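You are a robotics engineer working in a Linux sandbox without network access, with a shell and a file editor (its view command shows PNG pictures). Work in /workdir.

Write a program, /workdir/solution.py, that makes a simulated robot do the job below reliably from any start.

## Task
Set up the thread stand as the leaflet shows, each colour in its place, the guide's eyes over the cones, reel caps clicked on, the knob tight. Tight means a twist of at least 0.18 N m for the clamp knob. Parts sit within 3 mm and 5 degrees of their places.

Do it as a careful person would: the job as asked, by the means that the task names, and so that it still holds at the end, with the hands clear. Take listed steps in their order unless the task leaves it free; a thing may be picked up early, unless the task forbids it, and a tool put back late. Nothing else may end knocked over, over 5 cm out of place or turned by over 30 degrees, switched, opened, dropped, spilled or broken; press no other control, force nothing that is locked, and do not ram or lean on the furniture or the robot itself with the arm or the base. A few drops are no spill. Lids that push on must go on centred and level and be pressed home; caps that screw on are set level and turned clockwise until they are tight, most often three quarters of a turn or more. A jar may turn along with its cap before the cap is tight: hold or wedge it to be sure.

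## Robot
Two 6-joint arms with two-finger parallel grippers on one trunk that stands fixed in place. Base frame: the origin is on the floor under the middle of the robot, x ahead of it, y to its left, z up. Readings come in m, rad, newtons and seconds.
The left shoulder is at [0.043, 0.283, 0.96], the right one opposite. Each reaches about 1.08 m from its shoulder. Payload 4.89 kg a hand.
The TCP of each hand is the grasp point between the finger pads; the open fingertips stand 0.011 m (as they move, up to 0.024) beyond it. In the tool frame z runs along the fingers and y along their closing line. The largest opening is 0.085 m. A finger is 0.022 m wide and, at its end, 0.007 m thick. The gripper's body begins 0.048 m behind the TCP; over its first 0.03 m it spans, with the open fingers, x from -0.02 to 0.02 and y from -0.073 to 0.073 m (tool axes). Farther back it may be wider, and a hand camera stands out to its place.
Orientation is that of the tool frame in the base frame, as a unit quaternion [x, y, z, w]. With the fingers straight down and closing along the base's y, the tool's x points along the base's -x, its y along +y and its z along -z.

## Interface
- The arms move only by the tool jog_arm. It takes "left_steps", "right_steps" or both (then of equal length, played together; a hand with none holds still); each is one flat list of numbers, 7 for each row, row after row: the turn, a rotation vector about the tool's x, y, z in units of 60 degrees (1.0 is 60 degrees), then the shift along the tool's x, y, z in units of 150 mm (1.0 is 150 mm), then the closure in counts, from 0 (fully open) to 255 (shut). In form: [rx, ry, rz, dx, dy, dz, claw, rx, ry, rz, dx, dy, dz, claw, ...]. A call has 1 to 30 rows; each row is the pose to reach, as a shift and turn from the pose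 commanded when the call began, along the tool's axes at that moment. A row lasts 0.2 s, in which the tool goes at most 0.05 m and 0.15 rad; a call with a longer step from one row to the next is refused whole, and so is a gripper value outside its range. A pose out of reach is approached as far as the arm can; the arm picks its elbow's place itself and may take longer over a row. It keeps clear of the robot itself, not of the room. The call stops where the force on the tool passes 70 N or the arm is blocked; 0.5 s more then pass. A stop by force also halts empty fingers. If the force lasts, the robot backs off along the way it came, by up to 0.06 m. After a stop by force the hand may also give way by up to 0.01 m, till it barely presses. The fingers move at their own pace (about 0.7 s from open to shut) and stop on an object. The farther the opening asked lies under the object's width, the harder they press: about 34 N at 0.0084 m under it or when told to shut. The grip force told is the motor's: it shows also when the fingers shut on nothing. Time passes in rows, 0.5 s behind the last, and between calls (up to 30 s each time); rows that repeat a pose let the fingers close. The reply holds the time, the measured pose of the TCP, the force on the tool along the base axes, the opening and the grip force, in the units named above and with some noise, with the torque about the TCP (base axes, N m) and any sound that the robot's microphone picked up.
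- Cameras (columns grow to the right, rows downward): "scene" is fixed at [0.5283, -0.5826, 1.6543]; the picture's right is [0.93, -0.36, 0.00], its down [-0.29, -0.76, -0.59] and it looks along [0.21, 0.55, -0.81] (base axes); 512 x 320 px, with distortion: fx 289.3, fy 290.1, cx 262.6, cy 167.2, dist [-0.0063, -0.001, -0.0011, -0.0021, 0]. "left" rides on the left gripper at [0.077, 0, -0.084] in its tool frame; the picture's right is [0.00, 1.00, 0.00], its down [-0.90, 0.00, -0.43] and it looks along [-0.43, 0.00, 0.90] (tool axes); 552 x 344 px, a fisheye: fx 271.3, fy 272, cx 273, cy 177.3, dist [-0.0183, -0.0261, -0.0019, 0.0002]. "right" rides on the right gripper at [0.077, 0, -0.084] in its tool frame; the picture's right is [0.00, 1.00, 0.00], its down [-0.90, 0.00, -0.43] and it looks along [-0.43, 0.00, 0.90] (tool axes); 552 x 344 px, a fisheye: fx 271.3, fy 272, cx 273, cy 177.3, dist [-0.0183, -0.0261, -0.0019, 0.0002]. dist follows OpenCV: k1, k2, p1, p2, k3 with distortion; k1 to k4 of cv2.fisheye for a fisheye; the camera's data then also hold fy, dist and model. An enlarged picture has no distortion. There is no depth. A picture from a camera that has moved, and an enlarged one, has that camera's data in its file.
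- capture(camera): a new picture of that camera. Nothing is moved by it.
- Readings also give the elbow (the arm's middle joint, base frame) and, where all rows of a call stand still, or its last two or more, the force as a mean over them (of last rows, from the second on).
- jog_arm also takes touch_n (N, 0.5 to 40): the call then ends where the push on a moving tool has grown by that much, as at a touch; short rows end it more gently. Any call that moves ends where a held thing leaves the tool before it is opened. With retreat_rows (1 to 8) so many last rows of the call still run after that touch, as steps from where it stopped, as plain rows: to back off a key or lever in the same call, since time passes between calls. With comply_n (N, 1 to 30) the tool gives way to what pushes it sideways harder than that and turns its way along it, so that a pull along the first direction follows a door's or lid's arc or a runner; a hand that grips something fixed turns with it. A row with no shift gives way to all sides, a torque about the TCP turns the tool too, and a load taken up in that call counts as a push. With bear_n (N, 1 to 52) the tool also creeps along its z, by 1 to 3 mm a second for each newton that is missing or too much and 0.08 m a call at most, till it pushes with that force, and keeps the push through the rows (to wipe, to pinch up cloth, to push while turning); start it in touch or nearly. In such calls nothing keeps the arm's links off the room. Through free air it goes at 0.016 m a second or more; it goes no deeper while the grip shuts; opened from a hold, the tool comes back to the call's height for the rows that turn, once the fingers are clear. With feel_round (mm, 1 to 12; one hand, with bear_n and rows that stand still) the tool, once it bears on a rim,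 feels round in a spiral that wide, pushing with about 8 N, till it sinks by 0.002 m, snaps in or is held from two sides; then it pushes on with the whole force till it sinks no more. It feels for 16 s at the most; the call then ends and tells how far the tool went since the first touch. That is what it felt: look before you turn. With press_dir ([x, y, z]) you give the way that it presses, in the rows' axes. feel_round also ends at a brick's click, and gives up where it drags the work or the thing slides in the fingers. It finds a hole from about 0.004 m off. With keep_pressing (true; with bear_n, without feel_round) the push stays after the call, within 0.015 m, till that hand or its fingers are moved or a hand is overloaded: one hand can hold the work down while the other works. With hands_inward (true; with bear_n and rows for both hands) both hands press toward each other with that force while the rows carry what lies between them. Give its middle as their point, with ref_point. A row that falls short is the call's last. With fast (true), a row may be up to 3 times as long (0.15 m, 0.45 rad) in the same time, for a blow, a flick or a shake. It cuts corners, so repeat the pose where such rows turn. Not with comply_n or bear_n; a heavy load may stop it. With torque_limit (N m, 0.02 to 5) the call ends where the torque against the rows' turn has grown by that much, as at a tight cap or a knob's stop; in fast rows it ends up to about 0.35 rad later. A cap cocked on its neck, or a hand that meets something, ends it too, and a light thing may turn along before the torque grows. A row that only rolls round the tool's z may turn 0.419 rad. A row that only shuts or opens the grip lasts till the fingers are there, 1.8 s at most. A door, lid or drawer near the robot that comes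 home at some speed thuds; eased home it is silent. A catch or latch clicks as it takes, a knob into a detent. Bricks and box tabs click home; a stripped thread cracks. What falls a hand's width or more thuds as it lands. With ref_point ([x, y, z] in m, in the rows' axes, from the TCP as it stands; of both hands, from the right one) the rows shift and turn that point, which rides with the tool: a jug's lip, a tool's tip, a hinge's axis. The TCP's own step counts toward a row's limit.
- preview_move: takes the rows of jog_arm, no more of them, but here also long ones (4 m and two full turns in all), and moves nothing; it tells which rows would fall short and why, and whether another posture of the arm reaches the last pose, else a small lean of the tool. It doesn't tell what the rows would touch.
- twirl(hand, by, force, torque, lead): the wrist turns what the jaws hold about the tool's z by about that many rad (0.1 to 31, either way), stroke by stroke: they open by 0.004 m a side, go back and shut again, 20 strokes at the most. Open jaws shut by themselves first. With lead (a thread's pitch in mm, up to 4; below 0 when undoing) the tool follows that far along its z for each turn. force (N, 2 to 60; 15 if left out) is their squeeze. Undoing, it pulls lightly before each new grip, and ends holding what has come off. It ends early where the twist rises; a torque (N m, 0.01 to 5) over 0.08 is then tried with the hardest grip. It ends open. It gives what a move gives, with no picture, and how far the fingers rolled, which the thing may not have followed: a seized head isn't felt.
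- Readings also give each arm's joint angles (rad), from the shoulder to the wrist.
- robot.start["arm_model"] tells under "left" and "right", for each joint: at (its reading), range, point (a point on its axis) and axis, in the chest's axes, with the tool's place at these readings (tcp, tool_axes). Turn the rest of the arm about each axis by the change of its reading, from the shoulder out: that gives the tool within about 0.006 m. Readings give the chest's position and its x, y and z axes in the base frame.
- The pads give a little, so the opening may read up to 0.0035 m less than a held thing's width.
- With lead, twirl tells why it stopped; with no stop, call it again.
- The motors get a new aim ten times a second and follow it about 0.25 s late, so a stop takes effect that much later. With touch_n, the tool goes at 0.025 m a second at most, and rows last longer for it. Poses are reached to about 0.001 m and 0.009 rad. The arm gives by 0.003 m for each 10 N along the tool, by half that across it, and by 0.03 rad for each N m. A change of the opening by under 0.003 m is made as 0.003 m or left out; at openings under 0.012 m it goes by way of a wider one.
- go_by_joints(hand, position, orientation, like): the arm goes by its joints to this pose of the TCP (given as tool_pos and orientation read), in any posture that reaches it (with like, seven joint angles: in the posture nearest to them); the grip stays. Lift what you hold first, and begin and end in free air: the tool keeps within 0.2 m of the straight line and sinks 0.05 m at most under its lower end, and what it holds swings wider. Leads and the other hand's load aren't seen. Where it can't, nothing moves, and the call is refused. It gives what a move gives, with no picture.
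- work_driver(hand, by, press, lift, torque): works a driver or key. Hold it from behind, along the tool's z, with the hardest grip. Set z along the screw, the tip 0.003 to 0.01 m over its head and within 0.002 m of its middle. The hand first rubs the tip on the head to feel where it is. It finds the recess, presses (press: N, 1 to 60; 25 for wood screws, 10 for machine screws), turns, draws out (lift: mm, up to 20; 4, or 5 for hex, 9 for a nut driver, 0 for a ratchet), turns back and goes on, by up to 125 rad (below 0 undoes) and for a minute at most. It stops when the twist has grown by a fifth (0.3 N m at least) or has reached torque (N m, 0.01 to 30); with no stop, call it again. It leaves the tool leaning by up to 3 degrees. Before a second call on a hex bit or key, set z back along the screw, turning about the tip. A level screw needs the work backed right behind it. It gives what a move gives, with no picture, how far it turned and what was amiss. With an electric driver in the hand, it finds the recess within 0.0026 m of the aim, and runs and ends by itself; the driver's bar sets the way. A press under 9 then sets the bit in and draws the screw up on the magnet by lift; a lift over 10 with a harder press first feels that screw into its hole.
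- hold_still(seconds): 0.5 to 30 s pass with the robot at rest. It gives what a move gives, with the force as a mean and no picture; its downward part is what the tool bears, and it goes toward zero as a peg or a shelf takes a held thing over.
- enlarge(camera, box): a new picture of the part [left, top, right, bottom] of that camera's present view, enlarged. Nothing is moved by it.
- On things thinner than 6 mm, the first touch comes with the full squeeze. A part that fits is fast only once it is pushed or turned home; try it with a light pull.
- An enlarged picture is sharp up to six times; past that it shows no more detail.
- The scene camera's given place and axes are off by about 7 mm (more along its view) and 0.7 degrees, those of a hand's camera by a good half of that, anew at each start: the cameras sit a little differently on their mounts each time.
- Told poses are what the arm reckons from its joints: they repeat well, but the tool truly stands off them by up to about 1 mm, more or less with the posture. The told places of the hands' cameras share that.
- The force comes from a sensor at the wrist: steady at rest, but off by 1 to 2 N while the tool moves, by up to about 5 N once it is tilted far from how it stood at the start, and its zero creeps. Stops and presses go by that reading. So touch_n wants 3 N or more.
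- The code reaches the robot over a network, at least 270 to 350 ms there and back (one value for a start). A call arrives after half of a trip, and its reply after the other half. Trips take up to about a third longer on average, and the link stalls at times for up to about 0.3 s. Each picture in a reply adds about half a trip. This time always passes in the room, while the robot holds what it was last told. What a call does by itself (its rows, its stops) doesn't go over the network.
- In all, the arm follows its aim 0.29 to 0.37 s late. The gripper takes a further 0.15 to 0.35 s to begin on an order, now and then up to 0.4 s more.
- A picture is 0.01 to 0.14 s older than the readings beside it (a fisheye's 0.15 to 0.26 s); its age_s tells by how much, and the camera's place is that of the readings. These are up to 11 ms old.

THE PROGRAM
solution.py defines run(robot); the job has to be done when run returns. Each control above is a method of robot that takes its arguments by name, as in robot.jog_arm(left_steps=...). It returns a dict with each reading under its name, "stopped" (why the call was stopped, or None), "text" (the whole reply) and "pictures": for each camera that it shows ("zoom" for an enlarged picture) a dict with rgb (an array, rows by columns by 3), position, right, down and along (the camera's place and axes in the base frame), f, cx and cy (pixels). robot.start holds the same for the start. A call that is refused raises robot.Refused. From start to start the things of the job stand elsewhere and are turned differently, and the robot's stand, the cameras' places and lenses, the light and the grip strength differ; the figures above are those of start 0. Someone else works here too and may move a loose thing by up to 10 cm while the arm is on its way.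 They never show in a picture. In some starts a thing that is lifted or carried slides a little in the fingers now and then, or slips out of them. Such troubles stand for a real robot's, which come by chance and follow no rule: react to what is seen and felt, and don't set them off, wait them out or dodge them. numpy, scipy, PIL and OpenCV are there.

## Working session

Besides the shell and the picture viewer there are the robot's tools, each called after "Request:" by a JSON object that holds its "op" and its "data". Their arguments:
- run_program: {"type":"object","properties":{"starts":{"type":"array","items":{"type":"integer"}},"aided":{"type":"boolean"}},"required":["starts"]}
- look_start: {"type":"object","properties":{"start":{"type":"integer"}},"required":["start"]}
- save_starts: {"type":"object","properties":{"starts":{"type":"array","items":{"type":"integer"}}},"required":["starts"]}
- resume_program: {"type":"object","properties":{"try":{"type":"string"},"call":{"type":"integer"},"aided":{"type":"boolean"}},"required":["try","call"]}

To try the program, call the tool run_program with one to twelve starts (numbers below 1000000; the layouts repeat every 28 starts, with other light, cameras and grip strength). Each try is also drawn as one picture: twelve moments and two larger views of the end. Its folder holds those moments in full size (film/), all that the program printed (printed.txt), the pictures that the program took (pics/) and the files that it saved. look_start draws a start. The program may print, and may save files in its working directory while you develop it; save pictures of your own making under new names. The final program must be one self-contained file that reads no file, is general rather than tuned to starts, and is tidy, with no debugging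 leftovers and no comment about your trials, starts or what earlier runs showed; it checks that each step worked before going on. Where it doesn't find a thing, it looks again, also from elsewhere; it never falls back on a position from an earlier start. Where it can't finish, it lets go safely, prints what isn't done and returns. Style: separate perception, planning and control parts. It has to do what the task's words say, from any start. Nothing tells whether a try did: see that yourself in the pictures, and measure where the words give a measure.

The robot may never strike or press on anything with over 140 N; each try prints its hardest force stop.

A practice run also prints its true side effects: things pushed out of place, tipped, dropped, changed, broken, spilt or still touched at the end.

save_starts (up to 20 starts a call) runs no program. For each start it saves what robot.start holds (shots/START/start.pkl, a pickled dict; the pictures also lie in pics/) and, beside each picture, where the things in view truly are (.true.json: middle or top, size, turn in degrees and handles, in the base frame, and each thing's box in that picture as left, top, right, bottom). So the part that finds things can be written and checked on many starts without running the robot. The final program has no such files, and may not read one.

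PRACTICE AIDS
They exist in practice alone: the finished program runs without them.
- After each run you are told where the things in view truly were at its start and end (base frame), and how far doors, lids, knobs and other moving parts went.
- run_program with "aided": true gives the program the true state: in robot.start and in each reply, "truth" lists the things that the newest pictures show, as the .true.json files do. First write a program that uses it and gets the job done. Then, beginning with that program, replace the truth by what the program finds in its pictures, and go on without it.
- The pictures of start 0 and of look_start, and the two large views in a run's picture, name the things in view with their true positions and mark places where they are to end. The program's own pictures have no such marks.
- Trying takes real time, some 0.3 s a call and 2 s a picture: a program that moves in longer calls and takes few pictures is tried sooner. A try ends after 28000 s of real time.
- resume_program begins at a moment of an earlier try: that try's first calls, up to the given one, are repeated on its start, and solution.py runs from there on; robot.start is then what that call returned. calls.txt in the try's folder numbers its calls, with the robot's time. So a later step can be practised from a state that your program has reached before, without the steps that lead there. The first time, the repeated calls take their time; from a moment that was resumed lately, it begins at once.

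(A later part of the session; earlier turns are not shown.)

View /workdir/tmp/g.png

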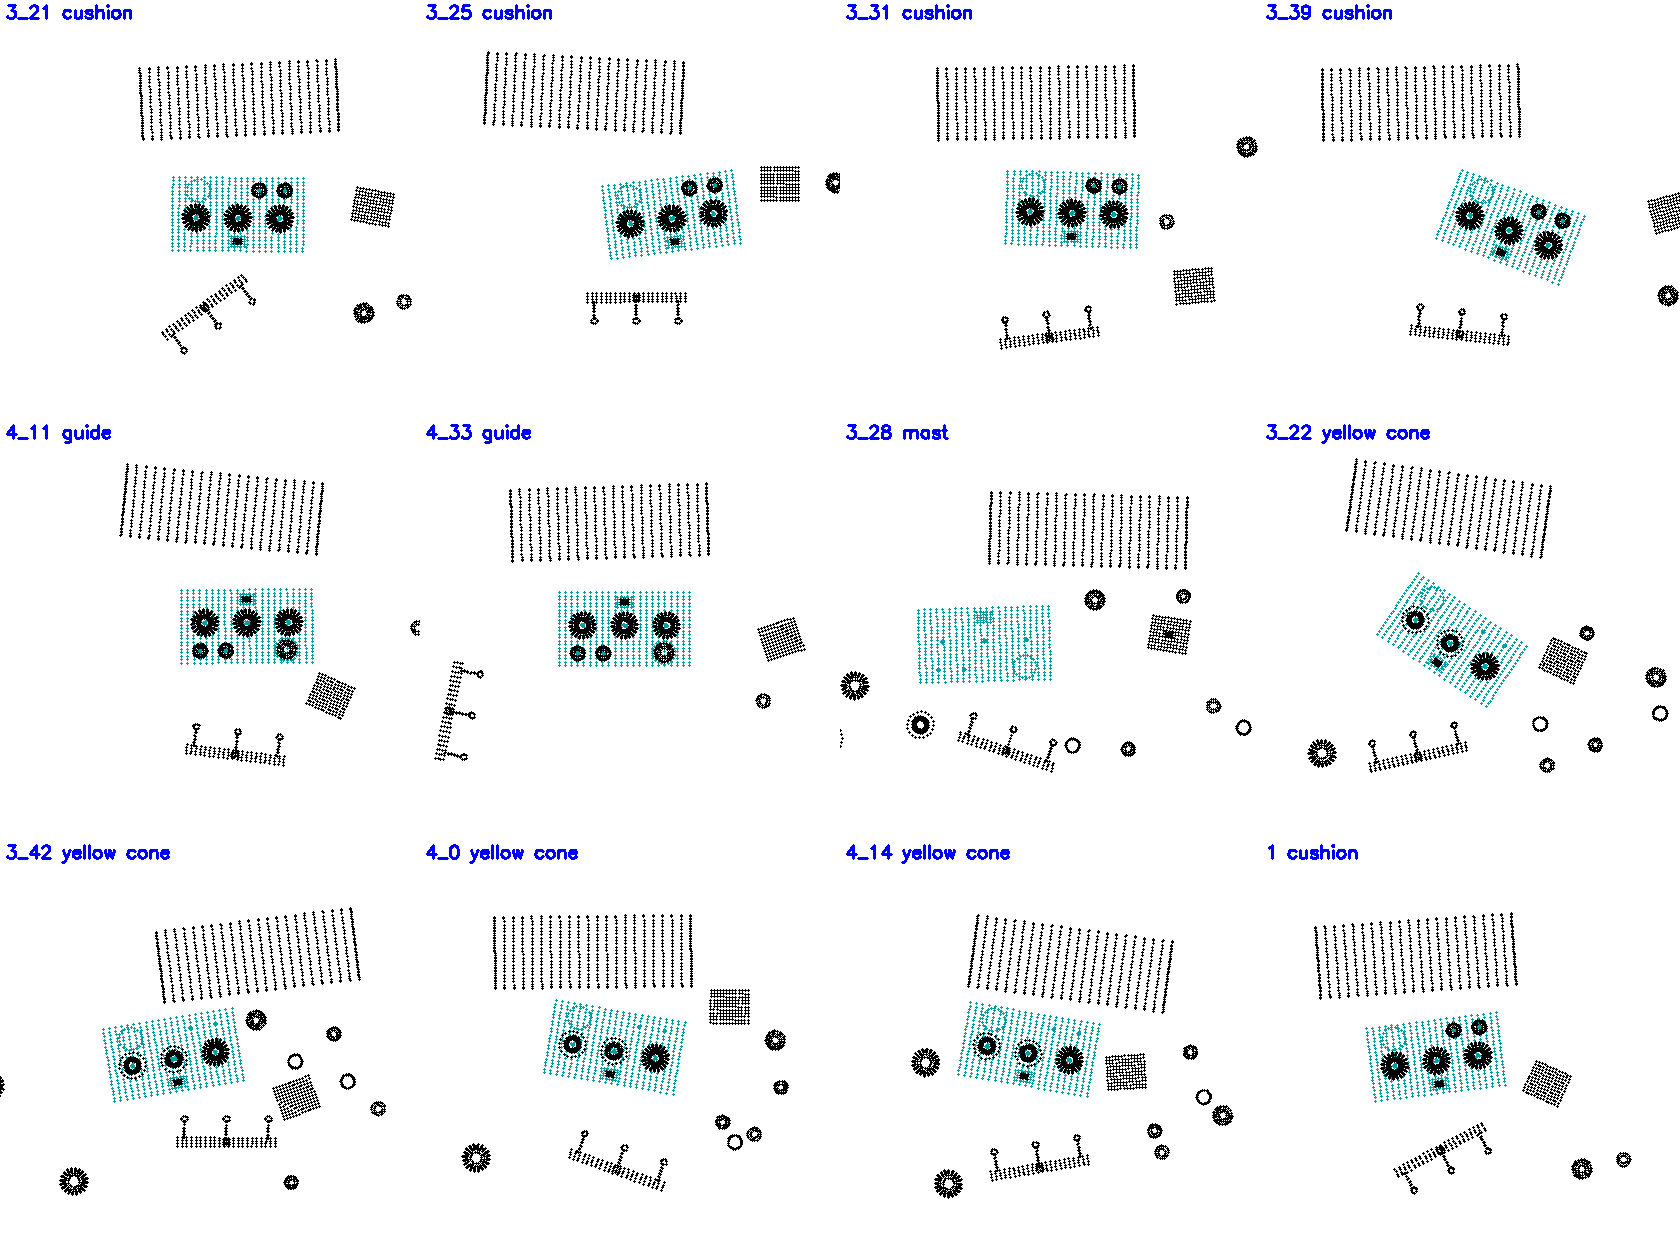

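```bash
cd /workdir && ls && ls dev tmp | head -150 && cmp solution.py tmp/final_v2.py && wc -l solution.py dev/*.py
```

```text
__pycache__
dev
pics
runs
shots
solution.py
start0
tmp
dev:
a_geometry.py
b_perception.py
build.sh
bundle.py
c_planning.py
d_control.py
e_job.py
off.py
x_debug.py
x_exp1.py
x_exp10.py
x_exp11.py
x_exp12.py
x_exp2.py
x_exp3.py
x_exp4.py
x_exp5.py
x_exp6.py
x_exp7.py
x_exp8.py
x_exp9.py

tmp:
b1.py
b2.py
b3.py
b4.py
c1.py
cal1.pkl
cal12.pkl
cal13.pkl
cal15.pkl
cal2.pkl
cal20.pkl
cal22.pkl
cal27.pkl
cal3.pkl
cal4.pkl
cal6.pkl
cal7.pkl
cal8.pkl
cal9.pkl
crop.py
dev_0822
e0left.npy
e_job_old.py
endcheck.py
fallen.pkl
final_v1.py
final_v2.py
g.png
g1.png
g2.png
g3.png
grid.py
ik.py
last1.pkl
last2.pkl
lay.py
lay_1_0.pkl
lay_1_1.pkl
lay_1_10.pkl
lay_1_11.pkl
lay_1_12.pkl
lay_1_13.pkl
lay_1_14.pkl
lay_1_15.pkl
lay_1_16.pkl
lay_1_17.pkl
lay_1_18.pkl
lay_1_2.pkl
lay_1_3.pkl
lay_1_4.pkl
lay_1_5.pkl
lay_1_6.pkl
lay_1_7.pkl
lay_1_8.pkl
lay_1_9.pkl
lay_2_0.pkl
lay_2_1.pkl
lay_2_10.pkl
lay_2_11.pkl
lay_2_12.pkl
lay_2_13.pkl
lay_2_14.pkl
lay_2_15.pkl
lay_2_16.pkl
lay_2_17.pkl
lay_2_18.pkl
lay_2_2.pkl
lay_2_3.pkl
lay_2_4.pkl
lay_2_5.pkl
lay_2_6.pkl
lay_2_7.pkl
lay_2_8.pkl
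lay_2_9.pkl
lay_3_0.pkl
lay_3_1.pkl
lay_3_10.pkl
lay_3_11.pkl
lay_3_12.pkl
lay_3_13.pkl
lay_3_14.pkl
lay_3_15.pkl
lay_3_16.pkl
lay_3_17.pkl
lay_3_18.pkl
lay_3_19.pkl
lay_3_2.pkl
lay_3_20.pkl
lay_3_21.pkl
lay_3_22.pkl
lay_3_23.pkl
lay_3_24.pkl
lay_3_25.pkl
lay_3_26.pkl
lay_3_27.pkl
lay_3_28.pkl
lay_3_29.pkl
lay_3_3.pkl
lay_3_30.pkl
lay_3_31.pkl
lay_3_32.pkl
lay_3_33.pkl
lay_3_34.pkl
lay_3_35.pkl
lay_3_36.pkl
lay_3_37.pkl
lay_3_38.pkl
lay_3_39.pkl
lay_3_4.pkl
lay_3_40.pkl
lay_3_41.pkl
lay_3_42.pkl
lay_3_43.pkl
lay_3_44.pkl
lay_3_45.pkl
lay_3_46.pkl
lay_3_47.pkl
lay_3_48.pkl
lay_3_5.pkl
lay_3_6.pkl
lay_3_7.pkl
lay_3_8.pkl
lay_3_9.pkl
lay_4_0.pkl
lay_4_1.pkl
lay_4_10.pkl
  2298 solution.py
   389 dev/a_geometry.py
   642 dev/b_perception.py
    94 dev/bundle.py
   587 dev/c_planning.py
   141 dev/d_control.py
   570 dev/e_job.py
    58 dev/off.py
    21 dev/x_debug.py
    30 dev/x_exp1.py
    76 dev/x_exp10.py
    29 dev/x_exp11.py
    14 dev/x_exp12.py
    46 dev/x_exp2.py
    51 dev/x_exp3.py
    34 dev/x_exp4.py
    15 dev/x_exp5.py
    21 dev/x_exp6.py
    35 dev/x_exp7.py
    35 dev/x_exp8.py
    47 dev/x_exp9.py
  5233 total
```

```bash
cd /workdir && cat dev/c_planning.py
```

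```text
# ======================================================================================
# Planning
# ======================================================================================

ARM_AXIS, SHOULDER_HEIGHT = np.array([0.06, 0.42]), 0.96
UPPER_ARM, FOREARM, WRIST_ASIDE, WRIST_LINK, TOOL_LENGTH = 0.425, 0.392, 0.134, 0.1, 0.242
ROLL_LIMIT = 2.95
WIDE_SPARE, NARROW_SPARE = 0.016, 0.008  # how much wider than a part the fingers open
LIFT, HOVER = 0.04, 0.016  # how far a part is lifted at first, and how far over its host it is looked at


class Posture:
    """The arm's shape for a tool pose: the reach that it has to spare, its wrist's roll, its links."""

    def __init__(self, hand, tool):
        side, along = SIDE[hand], tool.R[:, 2]
        shoulder = np.array([ARM_AXIS[0], side * ARM_AXIS[1], SHOULDER_HEIGHT])
        wrist = tool.p - TOOL_LENGTH * along
        x, y, _ = wrist - shoulder
        self.heading = np.arctan2(y, x) + side * np.arcsin(WRIST_ASIDE / max(np.hypot(x, y), 0.2))
        outward, aside = yaw_turn(self.heading).T[:2]
        link = unit(np.cross(along, aside))
        joint = wrist - WRIST_LINK * link
        out, high = (joint - shoulder) @ outward, joint[2] - shoulder[2]
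        span = np.hypot(out, high)
        self.spare = min(UPPER_ARM + FOREARM - span, span - 0.22)
        self.roll = np.arctan2(tool.R[:, 0] @ np.cross(along, link), -tool.R[:, 0] @ link)
        cosine = (span ** 2 + UPPER_ARM ** 2 - FOREARM ** 2) / (2 * span * UPPER_ARM)
        rise = np.arctan2(high, out) + np.arccos(np.clip(cosine, -1, 1))
        elbow = shoulder + UPPER_ARM * (np.cos(rise) * outward + np.sin(rise) * UP)
        forearm_end = joint + side * WRIST_ASIDE * aside
        self.links = [(tool.p - 0.14 * along, wrist - 0.015 * along, 0.042), (wrist, joint - 0.015 * link, 0.047),
                      (joint, forearm_end + side * 0.01 * aside, 0.055), (forearm_end, elbow, 0.052)]

    def holds(self, spare):
        return self.spare >= spare and abs(self.roll) <= ROLL_LIMIT


class Body:
    """The hand at one opening, with what it holds (a thing whose pose is in the tool frame)."""

    def __init__(self, hand, opening, held=None):
        bricks = finger_bricks(opening) + HAND_BODY
        self.hand, self.held = hand, held
        self.centres = np.array([brick.centre for brick in bricks])
        self.halves = np.array([brick.half for brick in bricks])
        self.corners = np.vstack([brick.corners() for brick in bricks])

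    def room(self, tool, points, posture=None):
        """The gap between the hand, the arm and the load on one side and points on the other."""
        local = tool.local(points)
        gaps = [0.05]
        near = local[(np.abs(local - [0.02, 0, -0.05]) < 0.125).all(axis=1)]
        if len(near):
            gaps.append(box_distance(np.abs(near[:, None] - self.centres) - self.halves).min())
        for start, end, radius in (posture or Posture(self.hand, tool)).links:
            low = min(start[2], end[2]) - radius
            gaps.append(low - TABLE_HEIGHT)
            high = points[points[:, 2] > low - 0.05]
            if len(high):
                share = np.clip((high - start) @ (end - start) / ((end - start) ** 2).sum(), 0, 1)
                gaps.append(np.linalg.norm(high - start - share[:, None] * (end - start), axis=1).min() - radius)
        if self.held and len(points):
            gaps.append(self.held.distance(local).min())
        return min(gaps)

    def depth(self, tool):
        """How far the lowest point of the hand or its load hangs under the TCP."""
        points = np.vstack([self.corners, self.held.skin()]) if self.held else self.corners
        return -(points @ tool.R[2]).min()


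def skin_of(things):
    return np.vstack([np.zeros((0, 3))] + [thing.skin() for thing in things])


def skin_and_shade(things):
    """The skin, and the space under what hangs high: the hand cannot come straight down there."""
    points = skin_of(things)
    high = skin_of(thing for thing in things if thing.pose.p[2] > TABLE_HEIGHT + 0.15)[::3]
    return np.vstack([points] + [high - depth * UP for depth in np.arange(0.025, 0.19, 0.025)])


@dataclass(frozen=True)
class Grip:
    """Where a part is held. The tool's axis crosses the part's at `crossing`; the tips stay over `floor`."""
    width: float
    floor: float
    crossing: float
    azimuths: tuple = None
    offset: float = 0.0
    cost: float = 0.0
    spare: float = WIDE_SPARE

    @property
    def point(self):
        return np.array([self.offset, 0, self.crossing])

    @property
    def to_take(self):
        return self.width + self.spare

    @property
    def to_leave(self):
        return self.width + NARROW_SPARE

    def narrowed(self):
        """The same grip for a crowded place."""
        return replace(self, spare=NARROW_SPARE, cost=self.cost + 5)

    def tool(self, azimuth, lean):
        """The tool's pose in the part's frame."""
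        axes = tool_axes(azimuth, lean)
        beyond = (self.crossing - self.floor - PAD_HALF_WIDTH * abs(np.sin(lean))) / np.cos(lean)
        return Pose(self.point + (beyond - fingertip(self.width)) * axes[:, 2], axes)


ACROSS_Y, ACROSS_X = (0, np.pi), (np.pi / 2, -np.pi / 2)
GRIPS = {
    "mast": [Grip(0.010, 0.148, 0.168, ACROSS_Y), Grip(0.016, 0.148, 0.168, ACROSS_X, cost=0.3)],
    "holder": [Grip(0.022, 0.0365, 0.047)],
    **{f"{colour} cone": [Grip(0.024, 0.098, 0.109)] for colour in CONE_COLOURS},
    **{f"{colour} reel": [Grip(0.030, 0.035, 0.048)] for colour in REEL_COLOURS},
    "cap": [Grip(0.015, 0.0037, 0.014)],
    "cushion": [Grip(0.040, 0.010, 0.021)],
    "guide": [Grip(0.018, 0.002, 0.013, ACROSS_Y, offset, cost=(offset / 0.03) ** 2)
              for offset in (0.018, -0.018, 0.04, -0.04, 0.065, -0.065)],
    "knob": [Grip(0.028, 0.010, 0.021)],
}
KNOB_GRIP = Grip(0.028, 0.012, 0.023)  # while it is screwed down, from its seat
PERIODS = {"mast": np.pi, "guide": 2 * np.pi}  # the turn after which a part that is not round is the same again
# How far under its host's top a part has to get to be on it; a cap is pressed on from the top.
BITES = {"cushion": 0.0035, "knob": 0.002, "cap": -0.004}
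AZIMUTHS = np.arange(0, 360, 10) * DEG
LEANS = sorted(np.arange(-55, 56, 5) * DEG, key=abs)


@dataclass
class Station:
    """A way to stand at a part: the tool's pose in the part's frame and what it costs."""
    cost: float
    tool: Pose


def station(body, part, tool_in_part, rise, points, to_beat=np.inf):
    """Judges one tool pose at a part, from which the hand must be able to go up by `rise`."""
    tool = part.pose * tool_in_part
    low, high = Posture(body.hand, tool), Posture(body.hand, tool.raised(rise))
    spare = min(low.spare, high.spare)
    if not (low.holds(0.012) and high.holds(0.012)):
        return None
    cost = (max(0.04 - spare, 0) / 0.02) ** 2 + 0.1 * (low.roll / np.pi) ** 2 + 4 * max(abs(low.roll) - 2.7, 0)
    if cost >= to_beat:
        return None
    lowest = tool.p[2] - body.depth(tool)
    room = body.room(tool, points[points[:, 2] > lowest - 0.001], low)
    if room < 0.002 or body.room(tool, part.skin(), low) < 0.0003 or lowest < TABLE_HEIGHT:
        return None
    cost += (max(0.018 - room, 0) / 0.007) ** 2
    return Station(cost, tool_in_part) if cost < to_beat else None


def best_station(body, part, tools, rise, points):
    best = None
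    for tool in tools:
        best = station(body, part, tool, rise, points, best.cost if best else np.inf) or best
    return best


def foot_sight(tool_in_part):
    """The angle, from the fingers' way toward the camera's side, at which the camera sees the part's foot."""
    x, _, z = tool_in_part.inverse().p - CAMERA_PLACE
    return np.arctan2(x, z)


@dataclass(eq=False)
class Place:
    """Where a part goes: its foot's pose on a host (None: the table), and how far over that it meets the host."""
    kind: str
    host: str
    seat: Pose
    rise: float = 0.0

    def pose(self, things):
        hosts = [thing for thing in things if thing.kind == self.host]
        return hosts[0].pose * self.seat if hosts else self.seat

    @property
    def hover(self):
        """How high over its seat a part arrives; the mast can sink far in the fingers on its way."""
        return self.rise + HOVER + 0.02 * (self.kind == "mast")


def assembly_places(cones, reels):
    """The leaflet's steps in their order."""
    def on_base(kind, at, seat, entry):
        return Place(kind, "base", Pose([*at, seat]), entry - seat)

    return ([on_base("mast", SOCKET, PLATE_TOP, SOCKET_TOP)]
            + [on_base("holder", pin, PLATE_TOP, CONE_PIN_TOP) for pin in CONE_PINS]
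            + [on_base(f"{colour} cone", pin, PLATE_TOP + HOLDER_FLANGE, CONE_PIN_TOP)
               for colour, pin in zip(cones, CONE_PINS)]
            + [on_base(f"{colour} reel", pin, PLATE_TOP, REEL_PIN_TOP) for colour, pin in zip(reels, REEL_PINS)]
            + [on_base("cap", pin, PLATE_TOP + REEL_TOP, REEL_PIN_TOP) for pin in REEL_PINS]
            + [on_base("cushion", RING, PLATE_TOP, RING_TOP),
               Place("guide", "mast", Pose(MAST_SHOULDER * UP), MAST_LENGTH - MAST_SHOULDER),
               Place("knob", "guide", Pose(GUIDE_TOP * UP), MAST_LENGTH - MAST_SHOULDER - GUIDE_TOP)])


@dataclass
class Plan:
    """How a part is taken and set down; it is let go `drop` over its place and slides down the rest."""
    cost: float
    part: Thing
    place: Place
    hand: str
    grip: Grip
    take: Pose
    put: Pose
    drop: float
    offered: bool = False  # the part has been tried at its place in this grip

    @property
    def turning(self):
        """Whether a toppled part is only turned over on the table."""
        return self.part.toppled and not self.place.host


def cheapest(plans):
    return min(filter(None, plans), key=lambda plan: plan.cost, default=None)


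def ways_round(kind, tool_in_part):
    """The tool poses, in the part's frame, that hold it alike."""
    yaws = np.arange(0, 6, PERIODS[kind]) if kind in PERIODS else AZIMUTHS
    return [Pose(R=yaw_turn(yaw)) * tool_in_part for yaw in yaws]


def plan_put(hand, grip, tool_in_part, place, drop, things, points):
    """The best way round in which to set down a part that is held so."""
    goal = Thing(place.kind, place.pose(things).raised(drop))
    return best_station(Body(hand, grip.to_leave), goal, ways_round(place.kind, tool_in_part),
                        place.rise - drop + HOVER, points)


def plan_transfer(part, place, things, drop=0.0):
    """The cheapest way to bring a part to a place in one grip."""
    points = skin_and_shade([thing for thing in things if thing is not part])
    best = None
    for crowded, lean, grip, hand in itertools.product((False, True), LEANS, GRIPS[part.kind], HANDS):
        grip = grip.narrowed() if crowded else grip
        cost = grip.cost + (lean / (28 * DEG)) ** 2 + drop / 0.0075
        if (best and cost >= best.cost) or foot_sight(grip.tool(0, lean)) > 7 * DEG:
            continue
        for azimuth in grip.azimuths or (0,):
            tool = grip.tool(azimuth, lean)
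            put = plan_put(hand, grip, tool, place, drop, things, points)
            take = put and best_station(Body(hand, grip.to_take), part,
                                        [tool] if grip.azimuths else ways_round(part.kind, tool), LIFT, points)
            if take:
                best = cheapest([best, Plan(cost + take.cost + put.cost, part, place, hand, grip,
                                            take.tool, put.tool, drop)])
    return best


def free_spots(part, things, top, count=4):
    """Places on the table, near the part and within reach of both arms, with room for the hand round them."""
    free = cv2.erode(top, np.ones((21, 21) if part.toppled else (3, 3)))
    points = skin_of(thing for thing in things if thing is not part)
    cells = np.clip(np.round((points[:, :2] - GRID[0, 0]) / CELL).astype(int), 0, np.array(top.shape) - 1)
    free[cells[:, 0], cells[:, 1]] = 0
    radius = BOUNDS[part.kind].half[:2 + part.toppled].max()
    room = CELL * cv2.distanceTransform(np.uint8(free), cv2.DIST_L2, 5) - radius
    reach = np.hypot(GRID[..., 0] - ARM_AXIS[0], np.abs(GRID[..., 1]) + ARM_AXIS[1])
    cost = (20 * np.maximum(0.06 - room, 0) + 10 * np.maximum(reach - 0.82, 0)
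            + np.linalg.norm(GRID - part.pose.p[:2], axis=-1) + np.where(room < 0.02, np.inf, 0))
    for _ in range(count):
        cell = np.unravel_index(cost.argmin(), cost.shape)
        if not np.isfinite(cost[cell]):
            return
        for yaw in np.arange(4 if part.kind == "guide" else 1) * np.pi / 2:
            yield Place(part.kind, None, Pose([*GRID[cell], TABLE_HEIGHT], yaw_turn(yaw)))
        cost[np.linalg.norm(GRID - GRID[cell], axis=-1) < 0.09] = np.inf


# How a toppled part is held, and the tilt (degrees) from which it settles upright when it is let go.
RIGHTING = {"mast": (Grip(0.016, 0, 0.125), 0), "holder": (Grip(0.0225, 0, 0.046), 36),
            "cushion": (Grip(0.040, 0, 0.012), 20), "cap": (Grip(0.028, 0, 0.0015), 40),
            "knob": (Grip(0.028, 0, 0.018), 4),
            **{f"{colour} cone": (Grip(0.050, 0, 0.06), 6) for colour in CONE_COLOURS},
            **{f"{colour} reel": (Grip(0.028, 0, 0.0275), 6) for colour in REEL_COLOURS}}


# Further grips for a part that lies awkwardly: across it at other places, and from end to end.
OTHER_GRIPS = {"holder": [Grip(0.056, 0, 0.002)],
               **{f"{colour} cone": [Grip(0.055, 0, 0.03), Grip(0.045, 0, 0.08), Grip(0.024, 0, 0.107, cost=4)]
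                  for colour in CONE_COLOURS},
               **{f"{colour} reel": [Grip(0.03, 0, 0.008), Grip(0.03, 0, 0.047)] for colour in REEL_COLOURS}}
LENGTHS = {"holder": 0.05, "cushion": 0.037, "knob": 0.024, **{f"{colour} reel": 0.055 for colour in REEL_COLOURS}}


def lean_cost(tool):
    return ((np.pi - tool.tilt) / (35 * DEG)) ** 2


def toppled_grips(part, heading, awkward):
    """Grips for a toppled part whose top has that heading, each with the line along which the fingers close."""
    grips = [RIGHTING[part.kind][0]] + OTHER_GRIPS.get(part.kind, []) * awkward
    if part.kind == "mast":
        width = 0.010 if abs(part.pose.R[2, 0]) > 0.7 else 0.016
        grips = [Grip(width, 0, grips[0].crossing + shift, cost=abs(shift) / 0.03)
                 for shift in (0, 0.035, -0.035, -0.07, -0.1)[:5 if awkward else 2]]
    cants = (0, -15, 15, -30, 30) if awkward else (0,)
    holds = [(replace(grip, cost=grip.cost + abs(cant) / 7), (yaw_turn(heading) @ turn([cant * DEG, 0, 0]))[:, 1])
             for grip, cant in itertools.product(grips, cants)]
    if awkward and part.kind in LENGTHS and part.pose.R[2, 2] > -0.5:
        holds.append((Grip(LENGTHS[part.kind], 0, LENGTHS[part.kind] / 2, cost=2), part.pose.R[:, 2]))
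    return holds + [(grip.narrowed(), closing) for grip, closing in holds if awkward]


def toppled_grasps(part, points, awkward):
    """Ways to take a toppled part, cheapest first: plans that lack their end, and the heading of the part's top."""
    axis, floor = part.pose.R[:, 2], part.skin()[:, 2].min() + 0.0012
    headings = AZIMUTHS[::3] if axis[2] < -0.95 else [np.arctan2(axis[1], axis[0])]
    holds = [(heading, *hold) for heading in headings for hold in toppled_grips(part, heading, awkward)]
    grasps = []
    for (heading, grip, closing), hand, side in itertools.product(holds, HANDS, (1, -1)):
        body, point, tip = Body(hand, grip.to_take), part.pose.apply(grip.point), fingertip(grip.width)
        level = unit(np.cross(side * closing, -UP))
        for lean in LEANS:
            axes = np.column_stack([level, side * closing, np.cross(level, side * closing)]) @ turn([0, lean, 0])
            depth = max(body.depth(Pose(R=axes)), Body(hand, grip.width).depth(Pose(R=axes)))
            deepest = tip - (point[2] - depth - floor) / axes[2, 2]
            for beyond in {min(deepest, past) for past in (0.009, 0.003, -0.001)[:2 + awkward] if deepest > -0.004}:
                tool = Pose(point + (beyond - tip) * axes[:, 2], axes)
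                take = station(body, part, part.pose.inverse() * tool, LIFT / (1 + awkward), points)
                if take:
                    cost = grip.cost + take.cost + lean_cost(tool) + (0.009 - beyond) / 0.008
                    grasps.append((Plan(cost, part, None, hand, grip, take.tool, take.tool, 0.0), heading))
    return sorted(grasps, key=lambda pair: pair[0].cost)[:60 if awkward else None]


def plan_turning(grasps, goals, points):
    """The cheapest way to leave a toppled part at one of the goals: (spot, heading, tilt, cost)."""
    best = None
    for grasp, heading in grasps:
        part, body = grasp.part, Body(grasp.hand, grasp.grip.to_leave)
        headed = yaw_turn(-heading) @ part.pose.R
        upright = turn([0, -np.arctan2(headed[0, 2], headed[2, 2]), 0]) @ headed
        for tilt in {goal[2] for goal in goals}:
            lying = resting(part.kind, turn([0, tilt, 0]) @ upright, BOUNDS[part.kind].centre, np.zeros(2), 0.0)
            tool = lying * grasp.take
            drop = max(body.depth(tool) - tool.p[2] + 0.001, 0)
            own_cost = grasp.cost + lean_cost(tool) + (drop / 0.004) ** 2
            for spot, yaw, _, extra in (goal for goal in goals if goal[2] == tilt):
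                cost = own_cost + extra
                if drop > 0.01 or tool.R[2, 2] > -0.5 or (best and cost >= best.cost):
                    continue
                seat = Pose(spot, yaw_turn(yaw)) * lying.raised(drop)
                put = station(body, Thing(part.kind, seat), grasp.take, LIFT, points)
                if put:
                    best = cheapest([best, replace(grasp, cost=cost + put.cost, place=Place(part.kind, None, seat))])
    return best


def plan_righting(grasps, place, spots, things):
    """The cheapest way to stand a toppled part up in one grip: the mast in its socket, others on a spot."""
    points = skin_and_shade(things)
    if place.kind != "mast":
        tilts = np.linspace(0, RIGHTING[place.kind][1], 3) * DEG
        return plan_turning(grasps, [(spot, yaw, tilt, 0.7 * (tilt / tilts[-1]) ** 2)
                                     for spot in spots for yaw in AZIMUTHS[::2] for tilt in tilts], points)
    plans = []
    for grasp, _ in grasps:
        square = np.abs(grasp.take.R[:, 1]).max() > 0.99
        steep = grasp.take.R[2, 2] < -0.55 and foot_sight(grasp.take) < 7 * DEG
        put = square and steep and plan_put(grasp.hand, grasp.grip, grasp.take, place, 0.0, things, points)
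        if put:
            plans.append(replace(grasp, cost=grasp.cost + put.cost + lean_cost(put.tool), place=place, put=put.tool))
    return cheapest(plans)


def plan_recovery(part, place, things, top, awkward=False):
    """The next move for a toppled part: standing it up, or else laying it where that can be done."""
    others = [thing for thing in things if thing is not part]
    points, tilt = skin_and_shade(others), RESTING_TILTS[part.kind][0] * DEG
    spots = [spot.seat.p for spot in free_spots(part, things, top)]
    grasps = toppled_grasps(part, points, awkward)
    best = plan_righting(grasps, place, spots, others)
    if best and best.cost < 10:
        return best
    for spot, yaw in itertools.product(spots[:3], AZIMUTHS[::4]):
        first = plan_turning(grasps, [(spot, yaw, tilt, 0.0), (spot, yaw, max(tilt, 100 * DEG), 1.0)], points)
        if first and not (best and 0.5 * first.cost + 6 >= best.cost):
            laid = Thing(part.kind, first.place.seat)
            onward = plan_righting(toppled_grasps(laid, points, False), place, [spot], others)
            best = cheapest([best, onward and replace(first, cost=0.5 * first.cost + onward.cost + 2)])
    return best if best or awkward else plan_recovery(part, place, things, top, awkward=True)


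def plan_fitting(parts, place, things, top):
    """The cheapest way to bring one of the upright parts to its place: at once, or else to a better spot first."""
    drops = (0, 0.02) if place.kind.endswith(("reel", "holder")) else (0,)

    def direct(part, others):
        return cheapest(plan_transfer(part, place, others, drop) for drop in drops)

    best = cheapest(direct(part, things) for part in parts)
    if place.kind == "mast" or (best and best.cost < 5):
        return best
    for part in parts:
        for spot in free_spots(part, things, top):
            onward = direct(Thing(part.kind, spot.seat), [thing for thing in things if thing is not part])
            first = onward and plan_transfer(part, spot, things)
            if first:
                best = cheapest([best, replace(first, cost=0.5 * first.cost + onward.cost + 2)])
    return best


def plan_clearing(parts, loose, things, top):
    """A way to put aside the loose part that stands nearest to one of the parts, and so may be in the way."""
    gaps = [(min(other.distance(part.skin()).min() for part in parts), other) for other in loose
            if other not in parts and other.kind in GRIPS and other.kind != "mast" and not other.toppled]
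    for gap, other in sorted(gaps, key=lambda pair: pair[0]):
        for spot in free_spots(other, things, top) if gap < 0.045 else ():
            plan = plan_transfer(other, spot, things)
            if plan:
                return plan
    return None


def plan_step(place, loose, things, top):
    """The next move toward getting one of the loose parts to the place; one that has fallen goes first."""
    parts = [part for part in loose if part.kind == place.kind]
    for part in parts:
        recovery = part.toppled and part.kind in RIGHTING and plan_recovery(part, place, things, top)
        if recovery:
            return recovery
    upright = [part for part in parts if not part.toppled]
    on_base = [part for part in upright if part.pose.p[2] > TABLE_HEIGHT + 0.3 * PLATE_TOP]
    return parts and (plan_fitting(on_base, place, things, top) or plan_fitting(upright, place, things, top)
                      or plan_clearing(parts, loose, things, top))


def replan_put(plan, held, place, things, top):
    """A new way to set down a part that is in the fingers already: at its place, or on the table.

    A part that would not go on may sit askew in the fingers, so it is rather set down and taken anew.
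    """
    tool_in_part, points = held.pose.inverse(), skin_and_shade(things)
    onward = [(place, 0.0), (place, plan.drop)] if place and place.kind == held.kind else []
    aside = [] if onward and held.kind == "mast" else [(spot, 0.0) for spot in free_spots(plan.part, things, top)]
    for goal, drop in aside + onward if plan.offered else onward + aside:
        put = plan_put(plan.hand, plan.grip, tool_in_part, goal, drop, things, points)
        if put:
            return replace(plan, place=goal, put=put.tool, drop=drop)
    raise Setback(f"there is no way to set the {held.kind} down")


@dataclass
class Strokes:
    """How the knob is screwed down: from this tool pose (in the knob's frame), clockwise by `sweep`."""
    cost: float
    hand: str
    tool: Pose
    sweep: float


def plan_strokes(knob, things):
    """The hand and the lean with which the knob can be turned far in each stroke."""
    points = skin_of(thing for thing in things if thing.kind not in ("knob", "mast"))
    knob, grip, options = Thing("knob", Pose(knob.pose.p)), KNOB_GRIP, []
    for hand, lean in itertools.product(HANDS, np.arange(0, 46, 5) * DEG):
        body = Body(hand, grip.to_take)
        stations = [station(body, knob, grip.tool(azimuth, lean), LIFT, points) for azimuth in AZIMUTHS]
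        for first, steps in itertools.product(range(len(stations)), range(4, 16)):
            swept = [stations[first - i] for i in range(steps + 1)]
            if all(swept):
                sweep = steps * AZIMUTHS[1]
                cost = max(s.cost for s in swept) + (lean / (35 * DEG)) ** 2 + np.pi / sweep
                options.append(Strokes(cost, hand, swept[0].tool, sweep))
    return cheapest(options)


def glide(start, goal, pace=0.045, spin=None):
    """Poses along a straight way, a row apart. The tool turns about the vertical by `spin` in all."""
    if spin is None:
        spin = wrap(azimuth_of(goal) - azimuth_of(start))
    rest = turn_vector(yaw_turn(-spin) @ goal.R @ start.R.T)
    angle = np.hypot(spin, np.linalg.norm(rest)) if abs(rest[2]) < 0.02 else abs(spin) + np.linalg.norm(rest)
    count = int(np.ceil(max(np.linalg.norm(goal.p - start.p) / pace, angle / 0.135, 1e-6)))
    return [Pose(start.p + share * (goal.p - start.p), yaw_turn(share * spin) @ turn(share * rest) @ start.R)
            for share in np.arange(1, count + 1) / count]


def within_reach(hand, tool, spare=0.008):
    """The pose, drawn back toward the shoulder as far as the arm needs."""
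    inward = unit(np.array([ARM_AXIS[0], SIDE[hand] * ARM_AXIS[1], tool.p[2]]) - tool.p)
    for _ in range(6):
        missing = spare - Posture(hand, tool).spare
        if missing <= 0:
            break
        tool = tool.shifted((missing + 0.001) * inward)
    return tool


def route_margin(body, start, poses, points):
    """By how much a way keeps the gap that it should: a small one straight over its ends, else a wide one."""
    ends = [(end, min(0.5 * body.room(end, points), 0.004)) for end in (start, poses[-1])]
    margin, last, roll = np.inf, start, Posture(body.hand, start).roll
    for pose in poses:
        for tool in glide(last, pose, 0.016):
            posture = Posture(body.hand, tool)
            if posture.spare < 0.002 or abs(posture.roll) > ROLL_LIMIT + 0.07 or abs(posture.roll - roll) > 1:
                return -np.inf
            wanted = min([0.022] + [gap + 0.5 * np.linalg.norm((tool.p - end.p)[:2])
                                    + 0.1 * np.linalg.norm(tool.R - end.R) for end, gap in ends])
            margin, roll = min(margin, body.room(tool, points, posture) - wanted), posture.roll
        last = pose
    return margin


def plan_route(body, start, goal, things, headroom):
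    """A way up, across and down again; across, nothing hangs lower than `headroom` over the table."""
    points = skin_of(things)
    lowest = TABLE_HEIGHT + headroom + max(body.depth(start), body.depth(goal))
    short = wrap(azimuth_of(goal) - azimuth_of(start))
    best = (-0.012, None)
    for extra in (0, 0.03, 0.06, 0.1, 0.14, 0.19):
        over_start, over_goal = (end.raised(max(lowest + extra - end.p[2], 0)) for end in (start, goal))
        for spin in (short, short - np.copysign(2 * np.pi, short)):
            legs = (glide(start, over_start, 0.03) + [over_start] + glide(over_start, over_goal, 0.042, spin)
                    + [over_goal] + glide(over_goal, goal, 0.03))
            poses = [within_reach(body.hand, pose) for pose in legs]
            margin = route_margin(body, start, poses, points)
            if margin >= 0:
                return poses
            if margin > best[0]:
                best = (margin, poses)
    if best[1] is None:
        raise Setback("there is no free way for the hand")
    return best[1]


def viewpoint(target, distance, azimuth, lean):
    """The tool pose from which the camera has `target` in the middle of what the hand leaves free."""
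    axes = tool_axes(azimuth, lean)
    sight = np.array([-np.sin(16 * DEG), 0, np.cos(16 * DEG)])
    return Pose(target - axes @ (CAMERA_PLACE + distance * sight), axes)


def vantage_points(hand, target, things, subject=None):
    """Two tool poses, well apart, with a close view of `target` that nothing but the subject blocks."""
    body, points, options = Body(hand, WIDEST), skin_and_shade(things), []
    for distance, lean, azimuth in itertools.product((0.25, 0.31, 0.39), np.array([10, -5, 25]) * DEG, AZIMUTHS[::2]):
        tool = viewpoint(target, distance, azimuth, lean)
        posture, sight = Posture(hand, tool), unit(tool.apply(CAMERA_PLACE) - target)
        if posture.holds(0.02) and body.room(tool, points, posture) > 0.03:
            ray = target + np.arange(0.02, distance, 0.006)[:, None] * sight
            gap = min(thing.distance(ray).min() for thing in things if thing is not subject)
            cost = distance / 0.08 + abs(lean - 10 * DEG) + 0.2 * abs(posture.roll) + max(0.02 - gap, 0) / 0.005
            options.append((cost, sight, tool))
    chosen = []
    for _, sight, tool in sorted(options, key=lambda option: option[0]):
        if all(sight @ other < np.cos(27 * DEG) for other, _ in chosen):
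            chosen.append((sight, tool))
    return [tool for _, tool in chosen[:2]]


def descent(top, bottom, marks):
    """Heights, a row apart, that pass the marks slowly."""
    heights = [top]
    while heights[-1] > bottom:
        near = min(abs(heights[-1] - mark) for mark in marks) < 0.008
        heights.append(max(heights[-1] - (0.0016 if near else 0.005), bottom))
    return heights[1:]


def search_pattern(azimuth):
    """Level shifts: none, then two rings. Those along the camera's view, where a picture tells least, come first."""
    shifts = [np.zeros(3)]
    for radius, count in ((0.0012, 6), (0.0023, 12)):
        angles = sorted(np.arange(count) * 360 / count - 180, key=lambda angle: min(angle % 180, -angle % 180))
        shifts += [radius * yaw_turn(azimuth + angle * DEG)[:, 0] for angle in angles]
    return shifts
```

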